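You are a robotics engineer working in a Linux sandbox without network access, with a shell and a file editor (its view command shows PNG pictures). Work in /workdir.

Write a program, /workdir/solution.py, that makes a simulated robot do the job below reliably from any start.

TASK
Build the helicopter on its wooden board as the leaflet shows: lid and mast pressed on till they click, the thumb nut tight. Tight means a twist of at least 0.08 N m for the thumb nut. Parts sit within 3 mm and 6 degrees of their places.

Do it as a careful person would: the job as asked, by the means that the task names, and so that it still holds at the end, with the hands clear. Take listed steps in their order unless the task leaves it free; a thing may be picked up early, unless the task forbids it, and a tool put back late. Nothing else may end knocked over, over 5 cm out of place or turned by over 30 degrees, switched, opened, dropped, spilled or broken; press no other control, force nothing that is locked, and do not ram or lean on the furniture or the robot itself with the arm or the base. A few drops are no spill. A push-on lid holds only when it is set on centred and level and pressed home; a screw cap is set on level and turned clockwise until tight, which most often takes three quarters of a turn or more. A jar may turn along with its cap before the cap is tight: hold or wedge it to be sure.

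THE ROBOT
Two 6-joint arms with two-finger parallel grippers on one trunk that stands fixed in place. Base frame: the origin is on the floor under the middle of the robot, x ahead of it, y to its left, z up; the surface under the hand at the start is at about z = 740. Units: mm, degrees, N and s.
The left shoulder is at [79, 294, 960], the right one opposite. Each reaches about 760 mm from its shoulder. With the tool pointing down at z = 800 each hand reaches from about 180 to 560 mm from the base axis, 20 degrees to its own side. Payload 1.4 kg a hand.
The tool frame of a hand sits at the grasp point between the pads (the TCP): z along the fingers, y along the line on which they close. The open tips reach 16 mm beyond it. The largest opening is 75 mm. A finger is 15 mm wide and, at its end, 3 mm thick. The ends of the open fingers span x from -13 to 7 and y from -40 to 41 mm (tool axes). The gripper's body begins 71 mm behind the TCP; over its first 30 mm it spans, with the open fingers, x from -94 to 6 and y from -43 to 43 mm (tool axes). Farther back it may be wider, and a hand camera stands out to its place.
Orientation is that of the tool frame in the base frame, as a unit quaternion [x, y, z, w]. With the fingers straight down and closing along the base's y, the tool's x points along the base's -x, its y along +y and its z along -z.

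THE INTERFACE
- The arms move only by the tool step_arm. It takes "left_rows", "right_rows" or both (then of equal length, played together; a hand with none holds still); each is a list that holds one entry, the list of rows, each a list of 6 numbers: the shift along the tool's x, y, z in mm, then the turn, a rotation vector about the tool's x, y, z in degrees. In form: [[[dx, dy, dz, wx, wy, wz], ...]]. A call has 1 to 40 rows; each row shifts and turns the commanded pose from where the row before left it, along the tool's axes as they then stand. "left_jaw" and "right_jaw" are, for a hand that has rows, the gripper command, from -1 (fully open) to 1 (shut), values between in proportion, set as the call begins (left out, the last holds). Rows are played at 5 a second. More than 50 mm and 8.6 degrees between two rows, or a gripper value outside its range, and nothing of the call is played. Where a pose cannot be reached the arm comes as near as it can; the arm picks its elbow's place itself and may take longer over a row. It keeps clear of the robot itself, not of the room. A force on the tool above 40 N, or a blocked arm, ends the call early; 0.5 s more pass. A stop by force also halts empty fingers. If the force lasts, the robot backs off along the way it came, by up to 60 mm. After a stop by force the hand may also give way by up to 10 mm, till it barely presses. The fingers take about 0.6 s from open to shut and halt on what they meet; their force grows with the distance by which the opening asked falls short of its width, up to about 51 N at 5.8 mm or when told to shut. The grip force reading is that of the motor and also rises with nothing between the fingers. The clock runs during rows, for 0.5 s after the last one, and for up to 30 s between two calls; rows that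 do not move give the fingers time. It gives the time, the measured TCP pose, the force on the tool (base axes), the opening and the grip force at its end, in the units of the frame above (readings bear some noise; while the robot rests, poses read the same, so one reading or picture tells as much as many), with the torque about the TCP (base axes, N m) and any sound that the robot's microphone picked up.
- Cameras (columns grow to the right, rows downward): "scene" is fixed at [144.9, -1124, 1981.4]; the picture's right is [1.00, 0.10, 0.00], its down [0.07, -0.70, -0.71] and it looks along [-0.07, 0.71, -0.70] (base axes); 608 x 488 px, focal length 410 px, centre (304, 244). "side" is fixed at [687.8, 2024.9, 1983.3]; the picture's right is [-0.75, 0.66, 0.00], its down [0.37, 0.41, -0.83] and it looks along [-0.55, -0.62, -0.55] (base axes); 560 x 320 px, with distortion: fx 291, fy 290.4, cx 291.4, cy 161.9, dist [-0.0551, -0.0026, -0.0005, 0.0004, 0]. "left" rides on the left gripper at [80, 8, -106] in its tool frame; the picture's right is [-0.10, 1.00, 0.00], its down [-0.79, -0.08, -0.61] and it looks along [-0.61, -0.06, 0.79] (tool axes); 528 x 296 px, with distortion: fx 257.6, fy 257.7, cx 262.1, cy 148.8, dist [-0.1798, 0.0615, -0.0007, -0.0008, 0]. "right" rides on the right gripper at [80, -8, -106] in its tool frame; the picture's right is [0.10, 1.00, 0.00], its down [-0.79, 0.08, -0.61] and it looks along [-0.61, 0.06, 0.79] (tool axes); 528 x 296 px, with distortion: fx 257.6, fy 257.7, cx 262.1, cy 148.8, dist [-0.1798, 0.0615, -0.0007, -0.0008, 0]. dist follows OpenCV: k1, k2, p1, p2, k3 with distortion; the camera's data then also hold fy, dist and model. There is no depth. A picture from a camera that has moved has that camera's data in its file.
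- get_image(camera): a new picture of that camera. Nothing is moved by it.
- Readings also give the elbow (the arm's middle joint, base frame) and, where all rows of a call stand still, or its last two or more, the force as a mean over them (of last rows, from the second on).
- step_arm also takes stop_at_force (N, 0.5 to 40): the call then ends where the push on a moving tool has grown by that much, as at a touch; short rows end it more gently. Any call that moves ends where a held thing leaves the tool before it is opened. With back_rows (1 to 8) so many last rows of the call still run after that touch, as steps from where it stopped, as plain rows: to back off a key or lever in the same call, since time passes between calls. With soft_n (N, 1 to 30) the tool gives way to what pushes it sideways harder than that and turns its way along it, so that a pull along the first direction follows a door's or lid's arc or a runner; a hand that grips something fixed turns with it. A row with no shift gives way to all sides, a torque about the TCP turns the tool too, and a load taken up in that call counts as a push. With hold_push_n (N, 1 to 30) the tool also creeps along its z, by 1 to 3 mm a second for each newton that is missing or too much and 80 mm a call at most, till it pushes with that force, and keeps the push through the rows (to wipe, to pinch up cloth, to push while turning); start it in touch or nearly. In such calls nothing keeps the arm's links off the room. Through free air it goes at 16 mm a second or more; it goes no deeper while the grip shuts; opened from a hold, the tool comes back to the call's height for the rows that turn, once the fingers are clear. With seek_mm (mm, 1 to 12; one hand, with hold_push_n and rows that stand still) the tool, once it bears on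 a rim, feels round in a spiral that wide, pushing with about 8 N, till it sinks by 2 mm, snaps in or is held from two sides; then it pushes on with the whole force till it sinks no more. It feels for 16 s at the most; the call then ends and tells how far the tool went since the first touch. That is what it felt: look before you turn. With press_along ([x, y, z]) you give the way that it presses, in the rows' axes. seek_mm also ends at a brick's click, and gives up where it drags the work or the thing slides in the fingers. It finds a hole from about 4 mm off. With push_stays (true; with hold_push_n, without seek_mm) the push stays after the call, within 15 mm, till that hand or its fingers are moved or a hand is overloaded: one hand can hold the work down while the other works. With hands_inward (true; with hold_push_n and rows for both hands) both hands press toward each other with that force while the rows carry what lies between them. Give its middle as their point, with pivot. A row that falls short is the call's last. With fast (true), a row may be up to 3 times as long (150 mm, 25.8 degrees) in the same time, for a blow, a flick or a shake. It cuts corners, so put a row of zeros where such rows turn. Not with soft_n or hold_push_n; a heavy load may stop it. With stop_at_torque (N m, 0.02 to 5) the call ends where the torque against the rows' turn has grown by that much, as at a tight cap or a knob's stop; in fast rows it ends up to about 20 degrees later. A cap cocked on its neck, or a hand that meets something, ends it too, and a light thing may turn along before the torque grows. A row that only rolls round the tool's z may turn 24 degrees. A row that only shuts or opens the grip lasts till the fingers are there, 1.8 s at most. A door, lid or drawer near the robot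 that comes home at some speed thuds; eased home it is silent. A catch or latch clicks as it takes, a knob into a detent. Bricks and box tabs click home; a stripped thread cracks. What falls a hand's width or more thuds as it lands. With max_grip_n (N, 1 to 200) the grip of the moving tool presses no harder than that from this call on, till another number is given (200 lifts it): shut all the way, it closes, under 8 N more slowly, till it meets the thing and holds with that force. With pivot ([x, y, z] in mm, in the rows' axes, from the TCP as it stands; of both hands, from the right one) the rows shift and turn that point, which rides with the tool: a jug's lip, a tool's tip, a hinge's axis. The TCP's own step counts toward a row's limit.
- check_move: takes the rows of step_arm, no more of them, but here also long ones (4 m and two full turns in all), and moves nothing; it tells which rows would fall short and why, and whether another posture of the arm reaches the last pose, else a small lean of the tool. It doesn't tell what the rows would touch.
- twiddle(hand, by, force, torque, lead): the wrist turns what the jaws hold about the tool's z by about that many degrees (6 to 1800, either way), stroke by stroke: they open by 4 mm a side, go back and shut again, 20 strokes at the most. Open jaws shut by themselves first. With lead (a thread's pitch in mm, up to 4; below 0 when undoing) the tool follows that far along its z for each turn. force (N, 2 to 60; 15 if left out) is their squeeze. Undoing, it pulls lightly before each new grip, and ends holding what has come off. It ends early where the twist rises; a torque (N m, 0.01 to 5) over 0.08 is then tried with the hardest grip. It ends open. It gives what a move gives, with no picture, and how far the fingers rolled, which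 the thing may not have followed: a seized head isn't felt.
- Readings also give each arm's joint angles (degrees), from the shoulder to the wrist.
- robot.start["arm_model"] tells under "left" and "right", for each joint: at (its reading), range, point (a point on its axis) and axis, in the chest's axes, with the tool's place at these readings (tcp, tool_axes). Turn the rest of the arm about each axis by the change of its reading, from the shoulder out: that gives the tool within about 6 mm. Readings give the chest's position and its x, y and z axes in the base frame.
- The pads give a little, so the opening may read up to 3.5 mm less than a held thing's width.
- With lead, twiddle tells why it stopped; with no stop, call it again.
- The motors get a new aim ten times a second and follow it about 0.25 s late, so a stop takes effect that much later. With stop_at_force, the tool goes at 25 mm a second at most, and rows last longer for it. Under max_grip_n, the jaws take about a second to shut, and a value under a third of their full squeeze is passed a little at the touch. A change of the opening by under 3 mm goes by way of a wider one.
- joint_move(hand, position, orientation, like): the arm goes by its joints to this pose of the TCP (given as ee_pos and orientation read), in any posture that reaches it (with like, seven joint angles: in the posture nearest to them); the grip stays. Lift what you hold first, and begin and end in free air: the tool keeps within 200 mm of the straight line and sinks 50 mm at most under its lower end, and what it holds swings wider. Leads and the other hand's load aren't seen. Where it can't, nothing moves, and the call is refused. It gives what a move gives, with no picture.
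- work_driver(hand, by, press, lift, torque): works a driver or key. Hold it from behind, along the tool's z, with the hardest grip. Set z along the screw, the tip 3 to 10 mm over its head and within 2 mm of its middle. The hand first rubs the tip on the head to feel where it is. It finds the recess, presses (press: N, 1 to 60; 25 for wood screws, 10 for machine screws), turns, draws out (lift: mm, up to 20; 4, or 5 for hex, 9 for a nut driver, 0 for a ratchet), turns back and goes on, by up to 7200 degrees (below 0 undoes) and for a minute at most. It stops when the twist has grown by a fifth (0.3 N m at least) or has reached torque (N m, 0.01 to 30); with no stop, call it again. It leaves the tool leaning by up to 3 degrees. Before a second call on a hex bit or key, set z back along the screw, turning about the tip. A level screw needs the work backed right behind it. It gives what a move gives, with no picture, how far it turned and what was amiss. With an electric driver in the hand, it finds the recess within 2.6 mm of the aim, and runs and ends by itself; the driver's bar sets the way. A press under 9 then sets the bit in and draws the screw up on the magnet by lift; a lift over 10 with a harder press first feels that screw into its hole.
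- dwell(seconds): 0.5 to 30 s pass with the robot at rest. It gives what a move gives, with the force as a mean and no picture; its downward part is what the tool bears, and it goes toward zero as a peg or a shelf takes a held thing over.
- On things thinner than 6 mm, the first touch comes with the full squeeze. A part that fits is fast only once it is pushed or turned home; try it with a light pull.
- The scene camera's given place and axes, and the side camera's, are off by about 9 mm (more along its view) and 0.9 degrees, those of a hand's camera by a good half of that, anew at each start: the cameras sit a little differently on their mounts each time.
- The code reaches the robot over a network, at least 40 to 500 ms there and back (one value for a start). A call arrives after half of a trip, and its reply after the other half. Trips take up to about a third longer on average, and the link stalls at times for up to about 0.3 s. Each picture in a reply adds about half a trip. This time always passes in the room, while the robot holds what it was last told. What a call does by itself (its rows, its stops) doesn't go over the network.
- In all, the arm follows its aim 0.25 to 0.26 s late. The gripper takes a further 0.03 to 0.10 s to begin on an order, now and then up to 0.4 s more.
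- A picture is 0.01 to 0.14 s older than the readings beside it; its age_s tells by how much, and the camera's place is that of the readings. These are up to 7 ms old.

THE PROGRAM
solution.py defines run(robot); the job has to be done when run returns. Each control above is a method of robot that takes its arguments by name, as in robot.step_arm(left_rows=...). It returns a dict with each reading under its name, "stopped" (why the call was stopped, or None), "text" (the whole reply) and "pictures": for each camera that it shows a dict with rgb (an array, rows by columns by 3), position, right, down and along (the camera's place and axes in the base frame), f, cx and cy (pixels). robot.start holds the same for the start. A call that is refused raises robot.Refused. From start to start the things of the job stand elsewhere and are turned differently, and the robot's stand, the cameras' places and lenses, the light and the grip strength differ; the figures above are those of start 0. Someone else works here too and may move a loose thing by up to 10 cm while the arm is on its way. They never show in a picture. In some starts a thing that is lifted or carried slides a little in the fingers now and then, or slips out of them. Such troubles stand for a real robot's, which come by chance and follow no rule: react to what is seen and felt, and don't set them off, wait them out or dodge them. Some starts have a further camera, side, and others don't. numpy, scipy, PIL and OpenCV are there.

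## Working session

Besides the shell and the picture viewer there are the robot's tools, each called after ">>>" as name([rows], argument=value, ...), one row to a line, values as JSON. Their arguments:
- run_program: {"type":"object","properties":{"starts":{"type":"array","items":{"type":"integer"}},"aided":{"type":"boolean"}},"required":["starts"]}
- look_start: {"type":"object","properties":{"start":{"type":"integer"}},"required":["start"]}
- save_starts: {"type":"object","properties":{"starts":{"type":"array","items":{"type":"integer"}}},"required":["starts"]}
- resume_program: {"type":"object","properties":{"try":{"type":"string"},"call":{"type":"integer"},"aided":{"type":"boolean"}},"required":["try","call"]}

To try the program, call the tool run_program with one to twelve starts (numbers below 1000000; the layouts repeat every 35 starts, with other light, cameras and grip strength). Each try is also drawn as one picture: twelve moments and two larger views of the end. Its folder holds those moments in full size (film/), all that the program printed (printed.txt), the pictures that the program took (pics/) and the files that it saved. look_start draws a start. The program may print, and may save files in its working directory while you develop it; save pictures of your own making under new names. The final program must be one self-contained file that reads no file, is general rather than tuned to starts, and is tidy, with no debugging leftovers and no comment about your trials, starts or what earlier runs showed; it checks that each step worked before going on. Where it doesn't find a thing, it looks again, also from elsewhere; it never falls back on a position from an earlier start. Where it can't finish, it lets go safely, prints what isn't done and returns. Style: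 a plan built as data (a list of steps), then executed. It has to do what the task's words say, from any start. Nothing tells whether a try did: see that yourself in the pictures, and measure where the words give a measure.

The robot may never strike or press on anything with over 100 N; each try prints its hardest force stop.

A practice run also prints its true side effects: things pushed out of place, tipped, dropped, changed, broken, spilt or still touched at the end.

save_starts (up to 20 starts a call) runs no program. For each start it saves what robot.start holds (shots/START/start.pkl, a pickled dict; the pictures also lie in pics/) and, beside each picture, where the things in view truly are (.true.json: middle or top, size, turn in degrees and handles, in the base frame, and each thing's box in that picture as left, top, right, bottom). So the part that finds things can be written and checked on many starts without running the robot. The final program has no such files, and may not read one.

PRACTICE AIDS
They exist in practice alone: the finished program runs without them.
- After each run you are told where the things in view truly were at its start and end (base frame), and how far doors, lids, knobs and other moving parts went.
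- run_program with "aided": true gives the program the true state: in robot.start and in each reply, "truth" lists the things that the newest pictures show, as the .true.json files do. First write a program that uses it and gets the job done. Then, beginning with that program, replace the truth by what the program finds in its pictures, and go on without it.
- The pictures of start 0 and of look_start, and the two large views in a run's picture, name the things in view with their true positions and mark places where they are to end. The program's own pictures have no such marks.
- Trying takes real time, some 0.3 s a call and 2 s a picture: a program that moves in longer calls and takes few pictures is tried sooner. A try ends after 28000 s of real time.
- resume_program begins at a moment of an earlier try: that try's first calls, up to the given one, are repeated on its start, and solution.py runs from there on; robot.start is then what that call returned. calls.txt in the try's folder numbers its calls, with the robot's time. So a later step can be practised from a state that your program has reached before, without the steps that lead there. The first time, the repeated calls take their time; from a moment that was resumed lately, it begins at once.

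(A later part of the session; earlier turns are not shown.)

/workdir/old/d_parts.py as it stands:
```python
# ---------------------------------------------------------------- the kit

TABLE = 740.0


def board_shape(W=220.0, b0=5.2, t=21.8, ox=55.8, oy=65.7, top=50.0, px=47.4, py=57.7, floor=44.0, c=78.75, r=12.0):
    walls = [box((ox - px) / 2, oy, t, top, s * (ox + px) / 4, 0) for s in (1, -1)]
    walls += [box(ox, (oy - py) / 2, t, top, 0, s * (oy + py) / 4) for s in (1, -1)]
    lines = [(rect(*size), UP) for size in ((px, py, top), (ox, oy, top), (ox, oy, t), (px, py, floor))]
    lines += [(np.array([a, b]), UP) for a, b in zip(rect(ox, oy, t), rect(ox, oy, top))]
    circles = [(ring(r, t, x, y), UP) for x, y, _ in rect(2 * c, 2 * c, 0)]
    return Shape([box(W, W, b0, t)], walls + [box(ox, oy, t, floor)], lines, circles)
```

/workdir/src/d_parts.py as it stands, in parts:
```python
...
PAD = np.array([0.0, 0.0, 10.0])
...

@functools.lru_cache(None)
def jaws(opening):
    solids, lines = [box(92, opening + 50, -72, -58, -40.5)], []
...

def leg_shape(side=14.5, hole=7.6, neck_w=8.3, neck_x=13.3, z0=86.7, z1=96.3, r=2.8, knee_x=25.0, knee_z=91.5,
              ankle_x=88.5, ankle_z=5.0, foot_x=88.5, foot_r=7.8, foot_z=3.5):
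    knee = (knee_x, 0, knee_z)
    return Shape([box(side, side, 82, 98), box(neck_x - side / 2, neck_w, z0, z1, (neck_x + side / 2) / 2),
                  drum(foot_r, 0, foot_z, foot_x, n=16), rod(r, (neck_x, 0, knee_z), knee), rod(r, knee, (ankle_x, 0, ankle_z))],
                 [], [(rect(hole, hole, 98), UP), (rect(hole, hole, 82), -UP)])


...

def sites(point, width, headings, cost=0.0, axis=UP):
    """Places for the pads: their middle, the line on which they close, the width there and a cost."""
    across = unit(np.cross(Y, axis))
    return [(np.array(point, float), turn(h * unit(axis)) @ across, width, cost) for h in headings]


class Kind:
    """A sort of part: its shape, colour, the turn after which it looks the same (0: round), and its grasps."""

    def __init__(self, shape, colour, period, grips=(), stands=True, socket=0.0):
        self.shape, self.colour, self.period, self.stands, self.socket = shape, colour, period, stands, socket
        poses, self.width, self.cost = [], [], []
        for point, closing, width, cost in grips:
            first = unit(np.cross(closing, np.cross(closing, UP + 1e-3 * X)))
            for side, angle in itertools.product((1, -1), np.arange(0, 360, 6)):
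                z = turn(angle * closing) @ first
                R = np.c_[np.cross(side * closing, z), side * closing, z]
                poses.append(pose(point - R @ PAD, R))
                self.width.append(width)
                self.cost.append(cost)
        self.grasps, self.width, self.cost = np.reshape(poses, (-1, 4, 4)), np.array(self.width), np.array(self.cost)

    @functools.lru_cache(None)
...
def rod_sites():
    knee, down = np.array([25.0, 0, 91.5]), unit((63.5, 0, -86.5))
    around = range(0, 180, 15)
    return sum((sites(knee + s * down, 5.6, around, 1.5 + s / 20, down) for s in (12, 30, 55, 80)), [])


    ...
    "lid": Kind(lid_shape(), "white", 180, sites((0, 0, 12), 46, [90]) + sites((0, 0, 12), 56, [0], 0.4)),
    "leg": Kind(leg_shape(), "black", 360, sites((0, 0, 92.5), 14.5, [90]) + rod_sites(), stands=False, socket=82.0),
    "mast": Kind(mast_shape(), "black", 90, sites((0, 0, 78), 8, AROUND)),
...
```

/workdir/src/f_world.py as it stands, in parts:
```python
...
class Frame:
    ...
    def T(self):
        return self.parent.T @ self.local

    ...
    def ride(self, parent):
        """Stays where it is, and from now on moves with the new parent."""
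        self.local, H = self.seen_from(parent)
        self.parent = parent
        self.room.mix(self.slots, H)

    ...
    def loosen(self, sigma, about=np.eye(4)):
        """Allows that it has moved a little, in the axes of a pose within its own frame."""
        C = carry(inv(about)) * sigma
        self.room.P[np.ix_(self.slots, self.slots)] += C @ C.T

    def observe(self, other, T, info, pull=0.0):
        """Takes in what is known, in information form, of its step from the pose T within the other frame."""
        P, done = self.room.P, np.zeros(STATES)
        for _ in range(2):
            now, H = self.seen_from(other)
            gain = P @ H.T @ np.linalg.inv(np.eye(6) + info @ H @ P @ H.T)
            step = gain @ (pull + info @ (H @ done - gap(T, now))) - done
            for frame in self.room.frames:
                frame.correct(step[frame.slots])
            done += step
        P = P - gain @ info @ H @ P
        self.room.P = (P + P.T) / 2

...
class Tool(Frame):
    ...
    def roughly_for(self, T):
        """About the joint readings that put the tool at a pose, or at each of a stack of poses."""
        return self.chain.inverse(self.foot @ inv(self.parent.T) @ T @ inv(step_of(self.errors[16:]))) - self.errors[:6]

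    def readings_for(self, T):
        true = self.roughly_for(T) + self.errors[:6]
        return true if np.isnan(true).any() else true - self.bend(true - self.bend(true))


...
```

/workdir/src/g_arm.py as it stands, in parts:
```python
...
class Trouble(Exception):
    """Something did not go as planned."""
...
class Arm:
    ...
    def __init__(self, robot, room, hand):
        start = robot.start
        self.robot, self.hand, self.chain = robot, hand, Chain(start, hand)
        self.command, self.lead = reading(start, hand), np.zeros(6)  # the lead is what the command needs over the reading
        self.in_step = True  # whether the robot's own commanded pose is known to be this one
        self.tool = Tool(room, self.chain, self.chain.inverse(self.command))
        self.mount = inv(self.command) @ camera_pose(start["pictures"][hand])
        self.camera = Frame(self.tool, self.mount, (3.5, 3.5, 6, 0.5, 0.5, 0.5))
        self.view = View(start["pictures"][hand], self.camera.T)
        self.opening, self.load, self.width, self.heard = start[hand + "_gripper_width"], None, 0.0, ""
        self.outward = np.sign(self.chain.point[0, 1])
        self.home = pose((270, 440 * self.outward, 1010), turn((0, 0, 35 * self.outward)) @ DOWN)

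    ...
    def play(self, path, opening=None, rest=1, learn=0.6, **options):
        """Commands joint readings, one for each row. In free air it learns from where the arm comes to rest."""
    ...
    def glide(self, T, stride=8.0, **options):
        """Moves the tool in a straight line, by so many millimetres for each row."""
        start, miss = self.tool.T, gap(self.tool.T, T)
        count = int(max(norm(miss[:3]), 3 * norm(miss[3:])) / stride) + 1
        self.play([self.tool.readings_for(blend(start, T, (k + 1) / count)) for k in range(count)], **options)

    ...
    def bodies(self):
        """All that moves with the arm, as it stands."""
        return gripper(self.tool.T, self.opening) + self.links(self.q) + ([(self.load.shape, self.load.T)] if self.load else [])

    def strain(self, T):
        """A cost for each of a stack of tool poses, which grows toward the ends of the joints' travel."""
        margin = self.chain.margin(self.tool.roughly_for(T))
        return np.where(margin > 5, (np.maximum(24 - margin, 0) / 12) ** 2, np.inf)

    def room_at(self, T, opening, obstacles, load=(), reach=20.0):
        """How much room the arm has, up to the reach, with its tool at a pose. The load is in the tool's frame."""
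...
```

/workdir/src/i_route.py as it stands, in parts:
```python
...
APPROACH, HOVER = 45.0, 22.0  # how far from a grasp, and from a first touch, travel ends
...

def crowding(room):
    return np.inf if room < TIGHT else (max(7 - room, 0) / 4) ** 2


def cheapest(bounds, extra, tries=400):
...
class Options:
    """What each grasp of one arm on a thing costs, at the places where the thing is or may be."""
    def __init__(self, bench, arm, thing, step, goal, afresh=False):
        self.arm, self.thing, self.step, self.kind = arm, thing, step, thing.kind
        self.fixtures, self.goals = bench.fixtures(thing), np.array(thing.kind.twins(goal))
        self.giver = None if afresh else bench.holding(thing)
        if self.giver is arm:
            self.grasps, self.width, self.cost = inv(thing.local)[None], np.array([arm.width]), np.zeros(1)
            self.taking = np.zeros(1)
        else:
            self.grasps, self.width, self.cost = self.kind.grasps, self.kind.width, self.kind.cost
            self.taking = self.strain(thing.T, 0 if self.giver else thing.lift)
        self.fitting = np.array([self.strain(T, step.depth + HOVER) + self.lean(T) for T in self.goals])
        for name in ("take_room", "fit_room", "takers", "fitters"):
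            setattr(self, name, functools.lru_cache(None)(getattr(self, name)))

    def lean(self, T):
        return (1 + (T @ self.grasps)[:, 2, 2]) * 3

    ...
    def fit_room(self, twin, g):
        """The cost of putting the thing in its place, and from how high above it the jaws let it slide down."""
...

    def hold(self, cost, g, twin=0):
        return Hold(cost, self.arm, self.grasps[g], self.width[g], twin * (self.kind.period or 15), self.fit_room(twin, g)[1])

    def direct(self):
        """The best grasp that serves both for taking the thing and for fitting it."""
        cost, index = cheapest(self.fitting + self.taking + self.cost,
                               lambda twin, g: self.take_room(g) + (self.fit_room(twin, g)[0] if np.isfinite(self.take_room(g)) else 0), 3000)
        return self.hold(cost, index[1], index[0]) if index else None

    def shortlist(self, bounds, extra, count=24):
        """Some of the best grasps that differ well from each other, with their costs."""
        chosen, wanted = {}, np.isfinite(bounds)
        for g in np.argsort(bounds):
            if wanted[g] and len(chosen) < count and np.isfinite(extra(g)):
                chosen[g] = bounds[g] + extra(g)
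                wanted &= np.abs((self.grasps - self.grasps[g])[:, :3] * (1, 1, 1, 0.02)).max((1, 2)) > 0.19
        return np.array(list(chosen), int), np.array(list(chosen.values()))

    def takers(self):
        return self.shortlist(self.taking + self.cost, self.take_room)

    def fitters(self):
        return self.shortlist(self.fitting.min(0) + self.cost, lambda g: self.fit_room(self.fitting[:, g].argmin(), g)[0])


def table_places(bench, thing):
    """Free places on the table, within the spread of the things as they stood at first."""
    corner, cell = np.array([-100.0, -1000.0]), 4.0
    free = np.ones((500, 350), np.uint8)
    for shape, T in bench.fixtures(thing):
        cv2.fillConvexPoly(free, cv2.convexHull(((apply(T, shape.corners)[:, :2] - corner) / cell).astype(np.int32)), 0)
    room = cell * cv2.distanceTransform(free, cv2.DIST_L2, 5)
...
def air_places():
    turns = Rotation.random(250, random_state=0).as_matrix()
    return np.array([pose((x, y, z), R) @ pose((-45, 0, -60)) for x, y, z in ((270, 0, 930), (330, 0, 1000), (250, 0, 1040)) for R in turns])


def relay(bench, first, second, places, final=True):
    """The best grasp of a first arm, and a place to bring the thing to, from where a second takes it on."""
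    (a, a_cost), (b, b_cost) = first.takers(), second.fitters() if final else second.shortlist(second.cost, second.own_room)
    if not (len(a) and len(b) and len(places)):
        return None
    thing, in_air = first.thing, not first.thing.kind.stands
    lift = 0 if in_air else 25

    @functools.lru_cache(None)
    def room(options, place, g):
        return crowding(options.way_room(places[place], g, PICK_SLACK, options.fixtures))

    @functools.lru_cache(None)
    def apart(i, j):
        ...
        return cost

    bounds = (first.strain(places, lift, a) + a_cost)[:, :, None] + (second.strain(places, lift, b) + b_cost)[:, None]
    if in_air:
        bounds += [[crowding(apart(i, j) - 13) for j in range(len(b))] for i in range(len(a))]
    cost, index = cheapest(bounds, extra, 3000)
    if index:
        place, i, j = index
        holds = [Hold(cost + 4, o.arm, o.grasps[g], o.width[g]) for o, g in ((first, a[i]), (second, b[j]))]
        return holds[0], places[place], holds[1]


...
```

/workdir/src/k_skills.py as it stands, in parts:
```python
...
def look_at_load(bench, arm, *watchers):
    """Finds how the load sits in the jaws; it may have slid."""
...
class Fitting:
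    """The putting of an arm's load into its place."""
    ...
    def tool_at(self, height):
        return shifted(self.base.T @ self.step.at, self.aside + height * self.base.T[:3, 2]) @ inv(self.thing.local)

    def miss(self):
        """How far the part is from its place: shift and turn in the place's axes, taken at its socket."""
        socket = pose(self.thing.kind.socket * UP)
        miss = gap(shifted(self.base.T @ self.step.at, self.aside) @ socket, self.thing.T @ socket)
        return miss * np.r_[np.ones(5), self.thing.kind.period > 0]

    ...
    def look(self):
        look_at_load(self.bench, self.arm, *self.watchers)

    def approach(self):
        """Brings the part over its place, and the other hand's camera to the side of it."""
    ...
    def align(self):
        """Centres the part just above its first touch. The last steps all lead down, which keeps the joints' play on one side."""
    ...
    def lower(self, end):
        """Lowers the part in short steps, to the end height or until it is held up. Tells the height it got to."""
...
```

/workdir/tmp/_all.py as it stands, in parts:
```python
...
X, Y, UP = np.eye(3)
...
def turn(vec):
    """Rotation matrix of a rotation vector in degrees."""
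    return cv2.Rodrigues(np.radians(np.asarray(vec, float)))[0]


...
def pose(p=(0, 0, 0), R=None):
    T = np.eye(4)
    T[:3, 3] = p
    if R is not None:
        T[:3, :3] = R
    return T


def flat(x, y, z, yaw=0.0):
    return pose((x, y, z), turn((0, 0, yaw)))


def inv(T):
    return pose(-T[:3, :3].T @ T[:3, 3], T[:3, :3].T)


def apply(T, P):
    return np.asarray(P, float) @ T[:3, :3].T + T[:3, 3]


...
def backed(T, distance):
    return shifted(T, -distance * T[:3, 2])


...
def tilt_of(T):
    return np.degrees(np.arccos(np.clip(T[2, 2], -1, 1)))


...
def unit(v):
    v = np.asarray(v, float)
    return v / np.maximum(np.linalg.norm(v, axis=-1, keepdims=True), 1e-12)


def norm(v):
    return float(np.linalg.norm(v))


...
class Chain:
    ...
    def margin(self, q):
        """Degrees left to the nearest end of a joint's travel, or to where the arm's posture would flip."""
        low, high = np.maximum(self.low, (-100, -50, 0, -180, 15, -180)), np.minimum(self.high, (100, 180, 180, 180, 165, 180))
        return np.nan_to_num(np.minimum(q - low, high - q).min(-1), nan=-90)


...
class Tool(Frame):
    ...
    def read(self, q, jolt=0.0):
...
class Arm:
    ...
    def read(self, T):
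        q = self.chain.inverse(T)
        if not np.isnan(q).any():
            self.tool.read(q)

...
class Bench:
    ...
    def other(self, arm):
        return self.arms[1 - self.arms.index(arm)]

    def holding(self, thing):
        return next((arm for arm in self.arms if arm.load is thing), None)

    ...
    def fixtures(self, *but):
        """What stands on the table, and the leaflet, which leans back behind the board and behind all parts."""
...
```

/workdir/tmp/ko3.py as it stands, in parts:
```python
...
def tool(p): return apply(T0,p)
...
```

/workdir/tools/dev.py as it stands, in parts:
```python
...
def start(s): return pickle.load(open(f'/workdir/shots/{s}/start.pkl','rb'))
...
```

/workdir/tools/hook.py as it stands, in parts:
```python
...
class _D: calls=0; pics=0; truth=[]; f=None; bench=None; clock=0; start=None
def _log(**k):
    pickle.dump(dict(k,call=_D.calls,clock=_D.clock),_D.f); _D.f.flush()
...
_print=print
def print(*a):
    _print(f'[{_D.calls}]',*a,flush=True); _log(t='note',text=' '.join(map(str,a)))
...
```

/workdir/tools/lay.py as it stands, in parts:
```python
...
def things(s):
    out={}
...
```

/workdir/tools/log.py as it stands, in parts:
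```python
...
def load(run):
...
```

```bash
cd /workdir; cat src/k_skills.py src/l_main.py tools/hook.py
```

```text
# ---------------------------------------------------------------- handling parts


def check_grip(arm):
    """Makes sure that the jaws still hold their load."""
    if not -4.5 < arm.opening - arm.width < 2.5:
        thing, arm.load = arm.load, None
        thing.ride(thing.room)
        thing.known = False
        raise Trouble(f"the {thing.name} is not in the jaws, which stand at {arm.opening:.1f} mm")


def look_at_load(bench, arm, *watchers):
    """Finds how the load sits in the jaws; it may have slid."""
    thing = arm.load
    check_grip(arm)
    pad = inv(thing.local) @ pose(PAD)
    thing.loosen((0.3, 0.05, 0.3, 0.2, 0.5, 0.2), pad)
    found = [bench.look(eye, thing)[0] for eye in (arm, *watchers)]
    if False in found:
        thing.loosen((3, 0.2, 3, 2, 8, 2), pad)
        found = [bench.fit(eye, thing) for eye in (arm, *watchers)]
    return True in found


def take(bench, hold, thing):
    """Takes a thing from where it rests, or from the other hand."""
    arm, giver, planned, on_peg = hold.arm, bench.holding(thing), thing.T, thing.parent is bench.holder
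    bench.travel(arm, backed(thing.T @ hold.grasp, APPROACH), hold.width + PICK_SLACK)
    for distance in (18, 6):
        if giver:
            look_at_load(bench, giver)
        found, = bench.look(arm, thing)
        if found is False or norm(thing.T[:3, 3] - planned[:3, 3]) > 25:
            arm.glide(backed(arm.tool.T, 30 * (distance < 18)))
            thing.known = giver is not None
            raise Trouble(f"the {thing.name} is not where it was")
        arm.glide(backed(thing.T @ hold.grasp, distance))
    arm.settle(thing.T @ hold.grasp)
    arm.jaws(0)
    if not -4.5 < arm.opening - hold.width < 2.5:
        width = arm.opening
        arm.jaws(hold.width + PICK_SLACK)
        arm.glide(backed(arm.tool.T, APPROACH))
        thing.known = giver is not None
        raise Trouble(f"the jaws missed the {thing.name} and stood at {width:.1f} mm")
    pad = hold.grasp @ pose(PAD)
    thing.ride(arm.tool)
    thing.loosen((0.7, 1.5, 0.7, 1.5, 1.5, 1.5), pad)
    thing.pin(arm.tool, inv(hold.grasp), (3, 0.25, 3, 1, 4, 1), pad)
    arm.load, arm.width = thing, hold.width
    if giver:
        let_go(giver, PICK_SLACK)
    elif on_peg:
        draw_off(bench, arm)
    else:
        arm.glide(raised(arm.tool.T, thing.lift), 5)
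    look_at_load(bench, arm)


def draw_off(bench, arm):
    """Draws a leg off its peg. If the holder comes along, it is set down again and let go."""
    leg, holder, start = arm.load, bench.holder, arm.tool.T
    on_holder = inv(holder.T) @ leg.T
    arm.wiggle(start, 20)
    for _ in range(2):
        holder.loosen((0.7, 0.7, 0, 0, 0, 0.5))
        if bench.look(arm, holder)[0] is not False and arm.tool.T[2, 3] - start[2, 3] > 14:
            arm.glide(raised(start, leg.lift), 5)
            return
        arm.wiggle(raised(start, 20), 0.1, 4)
    arm.glide(start, 3, learn=0)
    let_go(arm, PICK_SLACK)
    leg.put(holder, on_holder, (0.4, 0.4, 0.3, 0.5, 0.5, 1.5))
    holder.loosen((5, 5, 0, 0, 0, 4))
    bench.look(arm, holder)
    raise Trouble("the leg did not come off its peg")


def let_go(arm, slack):
    """Opens the jaws and draws them back."""
    thing, arm.load = arm.load, None
    if thing.parent is arm.tool:
        thing.ride(thing.room)
    arm.jaws(arm.width + slack)
    arm.glide(backed(arm.tool.T, APPROACH), 6)


def set_down(bench, arm, T):
    """Stands the load on the table."""
    thing = arm.load
    bench.travel(arm, raised(T, 25) @ inv(thing.local))
    look_at_load(bench, arm)
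    arm.glide(raised(T, 6) @ inv(thing.local))
    arm.glide(raised(T, -1.5) @ inv(thing.local), 3, learn=0)
    x, y, _ = thing.T[:3, 3]
    yaw = yaw_of(thing.T)
    let_go(arm, PICK_SLACK)
    thing.lies_at(flat(x, y, TABLE, yaw), 2.5, 4)
    bench.look(arm, thing)


class Fitting:
    """The putting of an arm's load into its place."""

    def __init__(self, bench, hold, step, base):
        self.bench, self.arm, self.thing, self.drop = bench, hold.arm, hold.arm.load, hold.drop
        self.step, self.base = step, base
        self.watchers, self.aside = [], np.zeros(3)
        self.thing.rename(flat(0, 0, 0, -hold.spin))

    def tool_at(self, height):
        return shifted(self.base.T @ self.step.at, self.aside + height * self.base.T[:3, 2]) @ inv(self.thing.local)

    def miss(self):
        """How far the part is from its place: shift and turn in the place's axes, taken at its socket."""
        socket = pose(self.thing.kind.socket * UP)
        miss = gap(shifted(self.base.T @ self.step.at, self.aside) @ socket, self.thing.T @ socket)
        return miss * np.r_[np.ones(5), self.thing.kind.period > 0]

    def go(self, height, stride=3.0, **options):
        self.arm.glide(self.tool_at(height), stride, **options)

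    def look(self):
        look_at_load(self.bench, self.arm, *self.watchers)

    def approach(self):
        """Brings the part over its place, and the other hand's camera to the side of it."""
        bench, arm, depth = self.bench, self.arm, self.step.depth
        bench.travel(arm, self.tool_at(depth + HOVER))
        self.look()
        watcher, joint = bench.other(arm), apply(self.base.T @ self.step.at, (0, 0, depth + self.thing.kind.socket))
        sweep = [body for T in (self.tool_at(depth), self.tool_at(self.drop), backed(self.tool_at(self.drop), APPROACH))
                 for body in gripper(T, WIDEST) + arm.links(arm.tool.readings_for(T))]
        if not watcher.load and bench.watch(watcher, joint, [self.base, self.thing], joint - arm.camera.T[:3, 3], sweep):
            self.watchers = [watcher]
            bench.look(watcher, self.base, self.thing)

    def align(self):
        """Centres the part just above its first touch. The last steps all lead down, which keeps the joints' play on one side."""
        depth = self.step.depth
        for above in (13, 8, 4.5):
            self.go(depth + above, 4)
            if above < 10:
                self.look()
        for tolerance in (0.7, 0.8, 1.0, 1.2, 1.5):
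            self.go(depth + 2)
            if norm(self.miss()[:2]) < tolerance:
                break
            self.go(depth + 9, 8, learn=0)
            self.go(depth + 5, learn=0.3)

    def lower(self, end):
        """Lowers the part in short steps, to the end height or until it is held up. Tells the height it got to."""
        height = self.step.depth + 2
        while height > end:
            stride = 3 if height > self.step.depth - 7 else 10
            heights = np.linspace(height, max(end, height - stride), 2 if stride == 3 else 4)[1:]
            self.arm.play([self.arm.tool.readings_for(self.tool_at(h)) for h in heights], learn=0)
            height = heights[-1]
            if self.miss()[2] - height > 4.5:
                break
        return self.miss()[2]

    def bear_down(self, force):
        arm = self.arm
        seat = arm.tool.readings_for(self.tool_at(max(self.miss()[2] - 1, 0)))
        arm.play([seat + arm.bearing(apply(arm.tool.T, PAD), -force * UP)], learn=0)

    def press(self, force):
        """Pushes the part straight down, the harder bit by bit, until it clicks."""
        for push in np.arange(4, force + 1, 4.0):
            if "snap" not in self.arm.heard:
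                self.bear_down(push)
        self.bear_down(0)
        self.arm.tool.read(self.arm.q, 2.0)
        return "snap" in self.arm.heard

    def enter(self):
        """Gets the part into its guide and down to where it is let go. Where it is held up, it is tried a little aside."""
        self.arm.heard, depth, end = "", self.step.depth, self.drop or -2
        for aside in ((0, 0), (0, 0), (1.5, 0), (-1.5, 0), (0, 1.5), (0, -1.5)):
            self.aside = np.r_[aside, 0.0]
            self.align()
            height = self.lower(end)
            while end + 5 < height < depth - 4:
                self.arm.wiggle(self.tool_at(height - 2), max(end + 2 - height, -12))
                before, height = height, self.miss()[2]
                if height > before - 3:
                    break
            if height < min(depth - 3.5, max(end + 5, self.step.drop + 4)):
                self.aside = np.zeros(3)
                return
            print(f"The {self.thing.name} was held up {height:.1f} mm above its place.")
            if height < depth - 2:
                self.arm.wiggle(self.tool_at(height), depth + 3 - height)
            self.go(depth + 17, 5)
            self.arm.tool.read(self.arm.q, 2.0)
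        self.go(self.step.depth + HOVER)
        raise Trouble(f"the {self.thing.name} does not go in")

    def confirm(self):
        """Looks whether the part, let go, sits in its place."""
        bench, thing, step = self.bench, self.thing, self.step
        thing.put(self.base, step.at, (0.7, 0.7, 3 + self.drop / 2, 1.5, 1.5, 3 if thing.kind.period else 0))
        found = [bench.look(eye, thing)[0] for eye in (self.arm, *self.watchers)]
        miss = self.miss()
        if True not in found or norm(miss[:3]) > 2.6 or norm(miss[3:5]) > 4:
            raise Trouble(f"the {thing.name} does not sit in its place")
        thing.pin(self.base, step.at, (0.6, 0.6, 0.4, 0.5, 0.5, 10))
        thing.built = True

    def run(self):
        self.approach()
        self.enter()
        if self.step.finish == "click" and not self.press(32):
            print(f"The {self.thing.name} has not clicked.")
        let_go(self.arm, RELEASE_SLACK)
        self.confirm()


def build(bench, step):
    """Makes one move toward a step's end: takes the part, passes it on, or fits it. Tells whether the step is done."""
    base = next(t for t in bench.things if t.name == step.base)
    goal = base.T @ step.at
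    spare = [t for t in bench.things if t.name == step.part and not t.built]
    thing = min(spare, key=lambda t: (not bench.holding(t), not t.known, norm(t.T[:3, 3] - goal[:3, 3])))
    if not thing.known:
        find_again(bench, thing)
    hold, place, takeover = next_move(bench, thing, step, goal)
    if hold.arm.load is not thing:
        take(bench, hold, thing)
    elif place is None:
        Fitting(bench, hold, step, base).run()
    if place is not None:
        thing.relays += 1
        if thing.kind.stands:
            set_down(bench, hold.arm, place)
        else:
            bench.travel(hold.arm, place @ inv(thing.local))
            take(bench, takeover, thing)
    return thing.built


# ---------------------------------------------------------------- the plan

# A part goes to the pose `at` in the frame of its base. It first touches `depth` mm above that, and may slide the last `drop` mm.
Step = collections.namedtuple("Step", "part base at depth drop finish", defaults=(0, None))

PLAN = [
    Step("fuselage", "board", flat(0, 0, CRADLE_FLOOR, 90), 6),
    Step("cell", "fuselage", flat(11.8, 0, 3), 41, 20),
    Step("cell", "fuselage", flat(-11.8, 0, 3), 41, 20),
    Step("lid", "fuselage", flat(0, 0, 38), 15, 0, "click"),
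    *(Step("leg", "lid", flat(0, 0, 0, yaw) @ flat(PEG_RADIUS, 0, -60), 13, 6) for yaw in (-45, -135, 45, 135)),
    Step("mast", "lid", flat(0, 0, 22, -90), 16, 0, "click"),
    Step("red rotor", "mast", flat(0, 0, 30, -75), 94, 30),
    Step("spacer", "mast", flat(0, 0, 46), 78, 30),
    Step("blue rotor", "mast", flat(0, 0, 62, 35), 62, 30),
    Step("spacer", "mast", flat(0, 0, 78), 46, 25),
    Step("panel", "mast", flat(0, 0, 94), 30, 12),
    Step("nut", "mast", flat(0, 0, 110), 14, 0, "screw"),
]


def carry_out(bench, step):
    troubles = 0
    for _ in range(16):
        try:
            if build(bench, step):
                return True
        except Trouble as trouble:
            print(f"Trouble: {trouble}.")
            troubles += 1
            if troubles > 4:
                break
    return False


def run(robot):
    bench = Bench(robot)
    survey(bench)
    for number, step in enumerate(PLAN):
        if not carry_out(bench, step):
            print("Not done:", ", ".join(left.part for left in PLAN[number:]))
            break
    else:
        print("The helicopter is built.")
    for arm in bench.arms:
        try:
            bench.park(arm)
        except Trouble as trouble:
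            print(f"Trouble: {trouble}.")
# ================= development hook =================
import pickle, os, time
_NAMES={'fuselage':'fuselage','flight cell':'cell','landing leg':'leg','red rotor':'red rotor','blue rotor':'blue rotor','mast spacer':'spacer','solar panel':'panel','fuselage lid':'lid','rotor mast':'mast','thumb nut':'nut','leg holder':'holder','build board':'board'}
class _D: calls=0; pics=0; truth=[]; f=None; bench=None; clock=0; start=None
def _log(**k):
    pickle.dump(dict(k,call=_D.calls,clock=_D.clock),_D.f); _D.f.flush()
class _Robot:
    def __init__(s,r,start): s.r=r; s.start=start; s.Refused=r.Refused
    def __getattr__(s,n):
        def call(**k):
            if _D.calls-_D.calls0>CAP: raise SystemExit('cap')
            out=getattr(s.r,n)(**k); _D.calls+=1
            if 'truth' in out: _D.truth=out['truth']
            _D.clock=out.get('clock',_D.clock)
            if n=='get_image': _D.pics+=1; _log(t='image',n=_D.pics,hand=k['camera'],truth=out.get('truth'),p={a:b for a,b in out['pictures'][k['camera']].items() if a!='rgb'})
            else: _log(t='call',name=n,k=k,r={a:b for a,b in out.items() if a not in('pictures','truth')},aims={a.hand:a.command for a in _D.bench.arms} if _D.bench else None)
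            return out
        return call
def _snap(b): return dict(things=[(t.name,t.T,t.known,t.built) for t in b.things],arms=[(a.tool.T,a.camera.T,a.opening,a.q,a.tool.errors.copy()) for a in b.arms])
_Fit=Fit
class Fit(_Fit):
    def __init__(s,view,shape,expected,doubt,*a,**k):
        _Fit.__init__(s,view,shape,expected,doubt,*a,**k); s.expected=expected; s.sigma=np.sqrt(np.abs(np.diag(doubt))); _D.fit=s
_fit=Bench.fit
def _fit2(b,arm,thing,*a,**k):
    out=_fit(b,arm,thing,*a,**k); f=_D.fit
    if f.seen: _log(t='fit',hand=arm.hand,i=b.things.index(thing),name=thing.name,ok=out,match=f.match,seen=f.seen,surprise=getattr(f,'surprise',0),step=gap(f.expected,f.T),sigma=f.sigma,rel=inv(arm.view.T)@f.T,n=arm.shot)
    return out
Bench.fit=_fit2
_picture=Arm.picture
def _picture2(a):
    v=_picture(a); a.shot=_D.pics; return v
Arm.picture=_picture2
_study=Bench.study
def _study2(b,arm,*w):
    out=_study(b,arm,*w); _log(t='look',hand=arm.hand,n=arm.shot,wanted=[b.things.index(t) for t in w],out=out,**_snap(b)); return out
Bench.study=_study2
def _true(t):
    n=_NAMES.get(t['name']); T=flat(*t['centre'][:2],TABLE,t['yaw'])
    return n,T@{'leg':flat(-43.5,0,0),'board':flat(0,0,0,90),'holder':flat(0,-3.7,0,-90)}.get(n,np.eye(4))
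def _discover(b,arm):
    for t in _D.truth:
        n,T=_true(t)
        if n and n!='leg' and not any(x.name==n and x.known and norm(x.T[:3,3]-T[:3,3])<19 for x in b.things):
            x=next((x for x in b.things if x.name==n and not x.known),None)
            if x:
                x.lies_at(T,*((.3,.3) if n=='board' else (2,2)))
                if n=='holder': hang_legs(b)
def _find_again(b,thing):
    _discover(b,None)
    if not thing.known: raise Trouble('lost '+thing.name)
if 'discover' not in globals() or TRUTH: discover=_discover; find_again=_find_again
def _save(b,k):
    fr=b.room.frames
    pickle.dump(dict(P=b.room.P,frames=[(fr.index(f.parent) if f.parent is not b.room else -1,f.local,{n:getattr(f,n) for n in('errors','q','known','built') if hasattr(f,n)}) for f in fr],
        arms=[((a.command,a.lead),a.opening,b.things.index(a.load) if a.load else None,a.width) for a in b.arms],foot=b.spread,calls=_D.calls,step=k,clock=_D.clock,
        start={n:v for n,v in _D.start.items() if n!='truth'},extra={n:v for n,v in vars(b).items() if n.startswith('memo')}),open(f'state{k}.pkl','wb'))
def _restore(b,s):
    fr=b.room.frames; b.room.P=s['P']; b.spread=s['foot']; vars(b).update(s['extra'])
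    for f,(p,local,d) in zip(fr,s['frames']): f.parent=fr[p] if p>=0 else b.room; f.local=local; vars(f).update(d)
    for a,(aim,o,l,w) in zip(b.arms,s['arms']): (a.command,a.lead),a.opening,a.load,a.width=aim,o,None if l is None else b.things[l],w
_next_move=next_move
def next_move(b,thing,step,goal):
    t=time.process_time(); hold,place,after=_next_move(b,thing,step,goal)
    _log(t='note',text=f"plan {thing.name} {hold.arm.hand} cost {hold.cost:.1f} drop {hold.drop} tilt {180-tilt_of(thing.T@hold.grasp):.0f} pad {apply(hold.grasp,PAD).round()} relay {None if place is None else place[:3,3].round()} cpu {time.process_time()-t:.0f}")
    return hold,place,after
_print=print
def print(*a):
    _print(f'[{_D.calls}]',*a,flush=True); _log(t='note',text=' '.join(map(str,a)))
_miss=Fitting.miss
def _miss2(s):
    m=_miss(s)
    if getattr(s,'_last',None)!=(_D.calls): _log(t='miss',m=m); s._last=_D.calls
    return m
Fitting.miss=_miss2
_carry_out=carry_out; _survey=survey; _run=run
def carry_out(b,step):
    k=[i for i,x in enumerate(PLAN) if x is step][0]
    if k<_D.first: return True
    _save(b,k)
    if k>=LAST: return False
    ok=_carry_out(b,step); print(k,step.part,'ok' if ok else 'FAILED',f't={_D.clock:.0f} pics={_D.pics} cpu={time.process_time():.0f}')
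    return ok
def survey(b):
    _D.bench=b
    if _D.state: _restore(b,_D.state)
    else: _survey(b)
def run(robot):
    _D.f=open('log.pkl','wb'); _D.state=pickle.load(open(RESUME,'rb')) if RESUME else None
    _D.first=_D.state['step'] if RESUME else 0; _D.calls0=_D.calls=_D.state['calls'] if RESUME else 0
    _D.start=_D.state['start'] if RESUME else robot.start; _D.truth=robot.start.get('truth',[])
    try: _run(_Robot(robot,_D.start))
    except SystemExit: print('CAP reached')
```

```bash
cd /workdir; python - <<'EOF'
import re
def sub(path, a, b, n=1):
    s=open(path).read()
    assert a in s, (path,a)
    open(path,'w').write(s.replace(a,b) if n==0 else s.replace(a,b,n))
# hook: quiet
sub('tools/hook.py',"""    _print(f'[{_D.calls}]',*a,flush=True); _log(t='note',text=' '.join(map(str,a)))""",
"""    _log(t='note',text=' '.join(map(str,a))); _D.said.append(' '.join(map(str,a)))""")
sub('tools/hook.py',"class _D: calls=0;","class _D: said=[]; done=[]; calls=0;")
sub('tools/hook.py',"""f't={_D.clock:.0f} pics={_D.pics} cpu={time.process_time():.0f}')
""","""f't={_D.clock:.0f} pics={_D.pics} cpu={time.process_time():.0f}'); _D.done.append(k if ok else -k)
""")
sub('tools/hook.py',"""    except SystemExit: print('CAP reached')""","""    except SystemExit: print('CAP reached')
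    _print(f"last step {_D.done[-1:]} calls {_D.calls} pics {_D.pics} t {_D.clock:.0f} cpu {time.process_time():.0f} troubles {sum('Trouble' in s for s in _D.said)} held {sum('held up' in s for s in _D.said)} | {_D.said[-1]}")""")
# leg shape
sub('src/d_parts.py',"""def leg_shape(side=14.5, hole=7.6, neck_w=8.3, neck_x=13.3, z0=86.7, z1=96.3, r=2.8, knee_x=25.0, knee_z=91.5,
              ankle_x=88.5, ankle_z=5.0, foot_x=88.5, foot_r=7.8, foot_z=3.5):""",
"""def leg_shape(side=14.0, hole=7.2, neck_w=8.0, neck_x=13.0, z0=87.2, z1=95.7, r=2.7, knee_x=24.8, knee_z=91.3,
              ankle_x=88.5, ankle_z=5.0, foot_x=89.0, foot_r=7.8, foot_z=3.5):""")
EOF
cat tools/build.py tools/log.py tools/trace.py; cat runs/013_start8/calls.txt | tail -3; python - <<'EOF'
import pickle
s=pickle.load(open('/workdir/runs/013_start8/state12.pkl','rb')); print(s['calls'],s['clock'],[a[2] for a in s['arms']])
EOF
ls runs | tail -8
```

```text
"""build.py            -> clean solution.py
   build.py dev [LAST=n] [RESUME=path] [TRUTH=1] [extra.py]"""
import sys,glob
src=''.join(open(f).read() for f in sorted(glob.glob('/workdir/src/*.py'))).rstrip()+'\n'
if sys.argv[1:]:
    o=dict(LAST='99',RESUME='',TRUTH='0',CAP='900'); o.update(a.split('=') for a in sys.argv[2:] if '=' in a)
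    src+=f"\n\nLAST={o['LAST']}; RESUME={o['RESUME']!r}; TRUTH={o['TRUTH']}; CAP={o['CAP']}\n"+open('/workdir/tools/hook.py').read()
    for f in sys.argv[2:]:
        if f.endswith('.py'): src+='\n\n'+open(f).read()
open('/workdir/solution.py','w').write(src)
compile(src,'solution.py','exec'); print(len(src.splitlines()),'lines')
import sys; sys.path.insert(0,'/workdir/tools')
from dev import *
def load(run):
    d=f'/workdir/runs/{run}'; L=[]
    with open(d+'/log.pkl','rb') as f:
        while True:
            try: L.append(pickle.load(f))
            except Exception: break
    return d,L
def fm(v,p=1): return ' '.join(f'{x:.{p}f}' for x in v)
def view_of(d,L,look):
    im=[e for e in L if e['t']=='image' and e['n']==look['n']][0]
    fs=sorted(f for f in glob.glob(d+'/pics/*_left.png')+glob.glob(d+'/pics/*_right.png') if not os.path.basename(f).startswith('000'))
    fs.sort(key=lambda f:int(os.path.basename(f).split('_')[0]))
    f=fs[look['n']-1-sum(e['t']=='image' for e in L)+len(fs)]
    return View(dict(im['p'],rgb=cv2.imread(f)[:,:,::-1]),look['arms'][look['hand']=='right'][1])
def draw(d,L,look,crop=None,size=(528,296),only=None,gam=0.7,dot=10):
    v=view_of(d,L,look); k=int(look['hand']=='right'); a=look['arms']
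    order=look['wanted'][::-1]+[i for i in range(len(look['things'])) if i not in look['wanted']]
    if only: order=only
    B=[(KINDS[look['things'][i][0]].shape,look['things'][i][1]) for i in order if look['things'][i][2]]
    scr=[(*g,1.5) for g in gripper(a[k][0],a[k][2])[:1]+gripper(a[1-k][0],a[1-k][2])]
    return overlay(v,B,scr,crop=crop,size=size,gam=gam,dot=dot,pad=25)
def show(run,calls,crop=None,cols=3,size=(528,296),out='/workdir/tmp/m.png',**k):
    d,L=load(run); looks=[e for e in L if e['t']=='look' and e['call'] in calls]
    montage([draw(d,L,e,crop,size,**k) for e in looks],out,cols,1,[f"{e['call']} {e['hand']}" for e in looks])
if __name__=='__main__':
    d,L=load(sys.argv[1]); a,b=int(sys.argv[2]),int(sys.argv[3]); what=sys.argv[4] if len(sys.argv)>4 else 'cfmn'
    ch={h:Chain(pickle.load(open(glob.glob(d+'/state*.pkl')[0],'rb'))['start'],h) for h in('left','right')}
    wanted={(e['n'],i) for e in L if e['t']=='look' for i in e['wanted']}
    for e in L:
        if not a<=e['call']<=b: continue
        if e['t']=='call' and 'c' in what and e['name']=='step_arm':
            h='left' if 'left_rows' in e['k'] else 'right'; r=e['r']; T=reading(r,h)
            print(e['call'],h[0],len(e['k'][h+'_rows'][0]),'p',fm(T[:3,3]),'lag',fm(T[:3,3]-e['aims'][h][:3,3]),f"{norm(gap(T,e['aims'][h])[3:]):.1f}d",'F',fm(r[h+'_ft_force'],0),'w',r[h+'_gripper_width'],r['stopped'] or '',r.get('heard',''),*[l[:120] for l in r['text'].splitlines() if 'reach' in l])
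        if e['t']=='fit' and ('F' in what or 'f' in what and ((e['n'],e['i']) in wanted or e['ok'] is False)):
            print(f"{e['call']}   {e['hand'][0]} {e['name']}{e['i']} {e['ok']} m{e['match']:.2f} n{e['seen']} s{e['surprise']:.0f} step",fm(e['step']),'sig',fm(e['sigma']))
        if e['t']=='miss' and 'm' in what: print('      miss',fm(e['m']))
        if e['t']=='note' and 'n' in what: print(e['call'],'##',e['text'])
import sys; sys.path.insert(0,'/workdir/tools')
from log import *
d,L=load(sys.argv[1]); a,b=int(sys.argv[2]),int(sys.argv[3]); last=None; out=[]
for e in L:
    if not a<=e['call']<=b: continue
    if e['t']=='call' and e['name']=='step_arm':
        h='left' if 'left_rows' in e['k'] else 'right'; r=e['r']; last=(reading(r,h)[2,3]-e['aims'][h][2,3],r[h+'_ft_force'][2],r.get('heard',''))
    if e['t']=='miss': m=e['m']; out.append(f"{m[2]:.1f}({m[0]:.1f},{m[1]:.1f})l{last[0]:.0f}F{last[1]:.0f}{last[2]}")
    if e['t']=='note' and ('ok' in e['text'] or 'held' in e['text'] or 'Trouble' in e['text']): print(' '.join(out),'=>',e['call'],e['text'][:30],fm(m[3:]) if out else ''); out=[]
899 1096.3 s step_arm
900 1097.5 s step_arm
901 1097.6 s get_image
883 1061.8 [None, None]
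012_start29
012_start3
013_start13
013_start16
013_start2
013_start29
013_start3
013_start8
```

```bash
cd /workdir; cat > tools/ed.py <<'EOF'
def sub(path, a, b, n=1):
    path='/workdir/'+path; s=open(path).read()
    assert a in s, (path,a)
    open(path,'w').write(s.replace(a,b) if n==0 else s.replace(a,b,n))
def between(path, a, b, new):
    """replace from start of a up to (not including) b; b=None: to the end"""
    path='/workdir/'+path; s=open(path).read()
    i=s.index(a); j=len(s) if b is None else s.index(b,i+1)
    open(path,'w').write(s[:i]+new+s[j:])
EOF
python - <<'EOF'
import sys; sys.path.insert(0,'/workdir/tools')
from ed import *
between('src/d_parts.py','def sites(','    @functools.lru_cache(None)\n    def grasp_room','''def sites(point, width, headings, cost=0.0, axis=UP):
    """Places for the pads: their middle, the line on which they close, the width there, a cost, and the axis if it is round there."""
    across = unit(np.cross(Y, axis))
    return [(np.array(point, float), turn(h * axis) @ across, width, cost, axis * (len(headings) > 1)) for h in headings]


class Kind:
    """A sort of part: its shape, colour, the turn after which it looks the same (0: round), and its grasps."""

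    def __init__(self, shape, colour, period, grips=(), carrying=(), stands=True, socket=0.0):
        self.shape, self.colour, self.period, self.stands, self.socket = shape, colour, period, stands, socket
        rows = []
        for number, (point, closing, width, cost, axis) in enumerate([*grips, *carrying]):
            first = unit(np.cross(closing, np.cross(closing, UP + 1e-3 * X)))
            for side, angle in itertools.product((1, -1), np.arange(0, 360, 6)):
                z = turn(angle * closing) @ first
                R = np.c_[np.cross(side * closing, z), side * closing, z]
                rows.append((pose(point - R @ PAD, R), width, cost, axis @ R, number < len(grips)))
        if rows:
            self.grasps, self.width, self.cost, self.spindle, self.firm = map(np.array, zip(*rows))

''')
sub('src/d_parts.py','sites((0, 0, 92.5), 14.5, [90]) + rod_sites(), stands','sites((0, 0, 92.5), 14, [90]), rod_sites(), stands')
sub('src/d_parts.py','np.array([25.0, 0, 91.5]), unit((63.5, 0, -86.5))','np.array([24.8, 0, 91.3]), unit((63.7, 0, -86.3))')
sub('src/d_parts.py','5.6, around, 1.5 + s / 20, down) for s in (12, 30, 55, 80))','5.4, around, 1.5 + s / 40, down) for s in (12, 30, 55, 80))')
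sub('src/f_world.py','''    def observe(''','''    def unroll(self, degrees, point, axis):
        """Allows that it has turned a little about an axis within its own frame."""
        step = degrees * np.r_[np.radians(np.cross(point, axis)), axis]
        self.room.P[np.ix_(self.slots, self.slots)] += np.outer(step, step)

    def observe(''')
sub('src/g_arm.py','''self.opening, self.load, self.width, self.heard = start[hand + "_gripper_width"], None, 0.0, ""''','''self.opening, self.load, self.hold, self.heard = start[hand + "_gripper_width"], None, None, ""''')
between('src/i_route.py','Hold = ','\n\n\ndef crowding','''# How an arm holds a thing: the tool's pose on it, the width there, the axis in the tool about which it may roll,
# and whether that is firm enough for fitting; then by how much it is turned in its place, and how far it is let slide.
Hold = collections.namedtuple("Hold", "cost arm grasp width spindle firm spin drop", defaults=(0, 0))''')
between('src/i_route.py','        if self.giver is arm:\n','        for name in (','''        if self.giver is arm:
            self.grasps, self.width, self.spindle, self.firm = (np.array([v]) for v in (inv(thing.local), *arm.hold[3:6]))
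            self.cost, self.taking = np.zeros((2, 1))
        else:
            kind = thing.kind
            self.grasps, self.width, self.spindle, self.firm, self.cost = kind.grasps, kind.width, kind.spindle, kind.firm, kind.cost
            self.taking = self.strain(thing.T, 0 if self.giver else thing.lift)
        self.fitting = np.where(self.firm, [self.strain(T, step.depth + HOVER) + self.lean(T) for T in self.goals], np.inf)
''')
between('src/i_route.py','    def hold(self','    def direct','''    def hold(self, cost, g, *fitting):
        return Hold(cost, self.arm, self.grasps[g], self.width[g], self.spindle[g], self.firm[g], *fitting)

''')
sub('src/i_route.py','''        return self.hold(cost, index[1], index[0]) if index else None''','''        return self.hold(cost, index[1], index[0] * (self.kind.period or 15), self.fit_room(*index)[1]) if index else None''')
sub('src/i_route.py','''        return np.array(list(chosen), int), np.array(list(chosen.values()))''','''        return self, np.array(list(chosen), int), np.array(list(chosen.values()))''')
sub('src/i_route.py','''"""Some of the best grasps that differ well from each other, with their costs."""''','''"""These options, some of their best grasps that differ well from each other, and the costs of those."""''')
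sub('src/i_route.py','''.argmin(), g)[0])

''','''.argmin(), g)[0])

    def carriers(self):
        """Grasps that leave room for others."""
        away = np.linalg.norm(self.grasps[:, :3, 3] + self.grasps[:, :3, :3] @ PAD - self.kind.socket * UP, axis=1)
        bounds = self.cost if self.kind.stands else np.where(away > 60, np.random.default_rng(0).random(len(away)), np.inf)
        return self.shortlist(bounds, self.own_room, 40)

''')
between('src/i_route.py','def relay(','    thing, in_air','''def relay(givers, takers, places):
    """From two shortlists: the best grasp of a first arm, a place to bring the thing to, and the grasp that takes it on there."""
    (first, a, a_cost), (second, b, b_cost) = givers, takers
    if not (len(a) and len(b) and len(places)):
        return None
''')
between('src/i_route.py','        holds = [Hold(',None,'''        return first.hold(cost + 4, a[i]), places[place], second.hold(cost, b[j])


def double_relay(first, middle, last, places):
    """A first hand-over, to a grasp from which a second one leads to a grasp for fitting."""
    _, grasps, costs = middle.carriers()
    for _ in range(8):
        onward = relay((middle, grasps, costs), last.fitters(), places)
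        if not onward:
            return None
        chosen = (middle.grasps[grasps] == onward[0].grasp).all((1, 2))
        move = relay(first.takers(), (middle, grasps[chosen], np.array([onward[0].cost])), places)
        if move:
            return move
        grasps, costs = grasps[~chosen], costs[~chosen]


def next_move(bench, thing, step, goal):
    """The grasp with which the thing goes on; unless it goes straight to its goal, also where and how it is taken over."""
    options = [Options(bench, arm, thing, step, goal) for arm in bench.arms]
    giver, stands = bench.holding(thing), thing.kind.stands
    afresh = {o: Options(bench, giver, thing, step, goal, afresh=True) if o.arm is giver else o for o in options}
    direct = [o.direct() for o in options if giver in (None, o.arm) or not stands]
    moves = [(hold._replace(cost=hold.cost - 4 * (hold.arm is giver)), None, None) for hold in direct if hold]
    if min((hold.cost for hold, *_ in moves), default=np.inf) > 8 + 20 * thing.relays:
        places = table_places(bench, thing) if stands else air_places()
        pairs = [(a, b) for a in options for b in options if giver in (None, a.arm) and (stands or a is not b)]
        moves += filter(None, [relay(a.takers(), afresh[b].fitters(), places) for a, b in pairs])
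        if not moves and stands:
            moves += filter(None, [relay(a.takers(), afresh[b].carriers(), places) for a, b in pairs])
        elif not moves:
            moves += filter(None, [double_relay(a, b, afresh[a], places) for a, b in pairs])
    if not moves:
        raise Trouble(f"no grasp of the {thing.name} is within reach")
    return min(moves, key=lambda move: move[0].cost)


''')
sub('src/k_skills.py','arm.opening - arm.width <','arm.opening - arm.hold.width <')
sub('src/k_skills.py','''    thing.loosen((0.3, 0.05, 0.3, 0.2, 0.5, 0.2), pad)
''','''    spindle = pad[:3, 3], pad[:3, :3] @ arm.hold.spindle
    thing.loosen((0.3, 0.05, 0.3, 0.2, 0.5, 0.2), pad)
    thing.unroll(roll * (thing.kind.period > 0), *spindle)
''')
sub('src/k_skills.py','def look_at_load(bench, arm, *watchers):','def look_at_load(bench, arm, *watchers, roll=1.2):')
sub('src/k_skills.py','''        thing.loosen((3, 0.2, 3, 2, 8, 2), pad)
''','''        thing.loosen((3, 0.2, 3, 2, 8, 2), pad)
        thing.unroll(10 * (thing.kind.period > 0), *spindle)
''')
sub('src/k_skills.py','arm.load, arm.width = thing, hold.width','arm.load, arm.hold = thing, hold')
sub('src/k_skills.py','''thing.lift), 5)
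    look_at_load(bench, arm)''','''thing.lift), 5)
    look_at_load(bench, arm, roll=5)''')
sub('src/k_skills.py','arm.jaws(arm.width + slack)','arm.jaws(arm.hold.width + slack)')
between('src/k_skills.py','    def lower(','    def bear_down','''    def lower(self, end):
        """Lowers the part in short steps, to the end height or until it is held up. Tells the height it got to."""
        arm, height, free = self.arm, self.step.depth + 2, self.arm.force[2]
        while height > end:
            entering = height > self.step.depth - 5
            heights = np.linspace(height, max(end, height - (2 if entering else 9)), 2 if entering else 4)[1:]
            arm.play([arm.tool.readings_for(self.tool_at(h)) for h in heights], learn=0)
            height = heights[-1]
            lag = self.miss()[2] - height
            if lag > 4.5 or (lag > 2 and arm.force[2] - free > 4.5):
                break
        return self.miss()[2]

''')
sub('src/k_skills.py','''((0, 0), (0, 0), (1.5, 0), (-1.5, 0), (0, 1.5), (0, -1.5))''','''((0, 0), (0, 0), (1.1, 0), (-0.55, 1), (-0.55, -1))''')
sub('src/k_skills.py','''                self.aside = np.zeros(3)
                return
''','''                self.look()
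                if norm(self.miss()[:2]) < 4 and self.miss()[2] < depth - 2:
                    self.aside = np.zeros(3)
                    return
''')
# hook state: hold instead of width
sub('tools/hook.py','if a.load else None,a.width)','if a.load else None,a.hold and tuple(a.hold._replace(arm=None)))')
sub('tools/hook.py','(a.command,a.lead),a.opening,a.load,a.width=aim,o,None if l is None else b.things[l],w','(a.command,a.lead),a.opening,a.load,a.hold=aim,o,None if l is None else b.things[l],None if l is None else Hold(*w)._replace(arm=a)')
EOF
cat > tmp/nutexp.py <<'EOF'
def _nut_truth():
    for t in _D.truth:
        if t['name']=='thumb nut': return [round(v,1) for v in t['centre']],t['yaw']
def _sweep(arm,T,c,obst,w):
    out=[]
    for s in (-1,1):
        a=0
        while abs(a)<70:
            P=pose(c)@flat(0,0,0,a+5*s)@pose(-c)@T
            if not arm.chain.margin(arm.tool.roughly_for(P))>8 or arm.room_at(P,w,obst,reach=3)<2: break
            a+=5*s
        out.append(a)
    return out
_frun=Fitting.run
def _frun2(s):
    if s.step.finish!='screw': return _frun(s)
    s.approach(); s.align(); h=s.lower(-2); s.look(); print('nut rests',h,s.miss().round(1),_nut_truth())
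    arm=s.arm; b=s.bench; nut=s.thing
    T0=arm.tool.T; c=nut.T[:3,3].copy()
    lo,hi=_sweep(arm,T0,c,b.fixtures(nut)+b.other(arm).bodies(),38); print('range',lo,hi,'tilt',180-tilt_of(T0))
    P=lambda a,dz: arm.tool.readings_for(pose(c+dz*UP)@flat(0,0,0,a)@pose(-c)@T0)
    at=0; dz=0; total=0
    for k in range(14):
        arm.play([P(a,dz-1.5) for a in np.linspace(at,lo,int((at-lo)/5)+2)[1:]],learn=0); total+=at-lo
        w=arm.opening; off=apply(arm.tool.T,nut.local[:3,3])-c if nut.parent is arm.tool else apply(arm.tool.T,loc)-c
        if k==0: loc=nut.local[:3,3].copy(); nut.ride(s.base); arm.load=None
        arm.jaws(38)
        nut.loosen((.3,.3,1,.3,.3,0)); f=b.look(s.watchers[0] if s.watchers else arm,nut)
        print('stroke',k,total,'w',w,'off',off.round(1),'miss',s.miss().round(1),f,_nut_truth(),repr(arm.heard))
        dz=nut.T[2,3]-c[2]
        arm.play([P(a,dz) for a in np.linspace(lo,hi,int((hi-lo)/7)+2)[1:]],learn=.6); at=hi
        arm.play([P(hi,dz)],learn=.6)
        arm.jaws(0,8 if k<11 else 20)
    arm.jaws(38); arm.glide(backed(arm.tool.T,45)); b.look(arm,nut); print(_nut_truth()); nut.built=True
Fitting.run=_frun2
EOF
python tools/build.py dev RESUME=/workdir/runs/013_start8/state12.pkl CAP=400 tmp/nutexp.py
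```

```text
1819 lines
```

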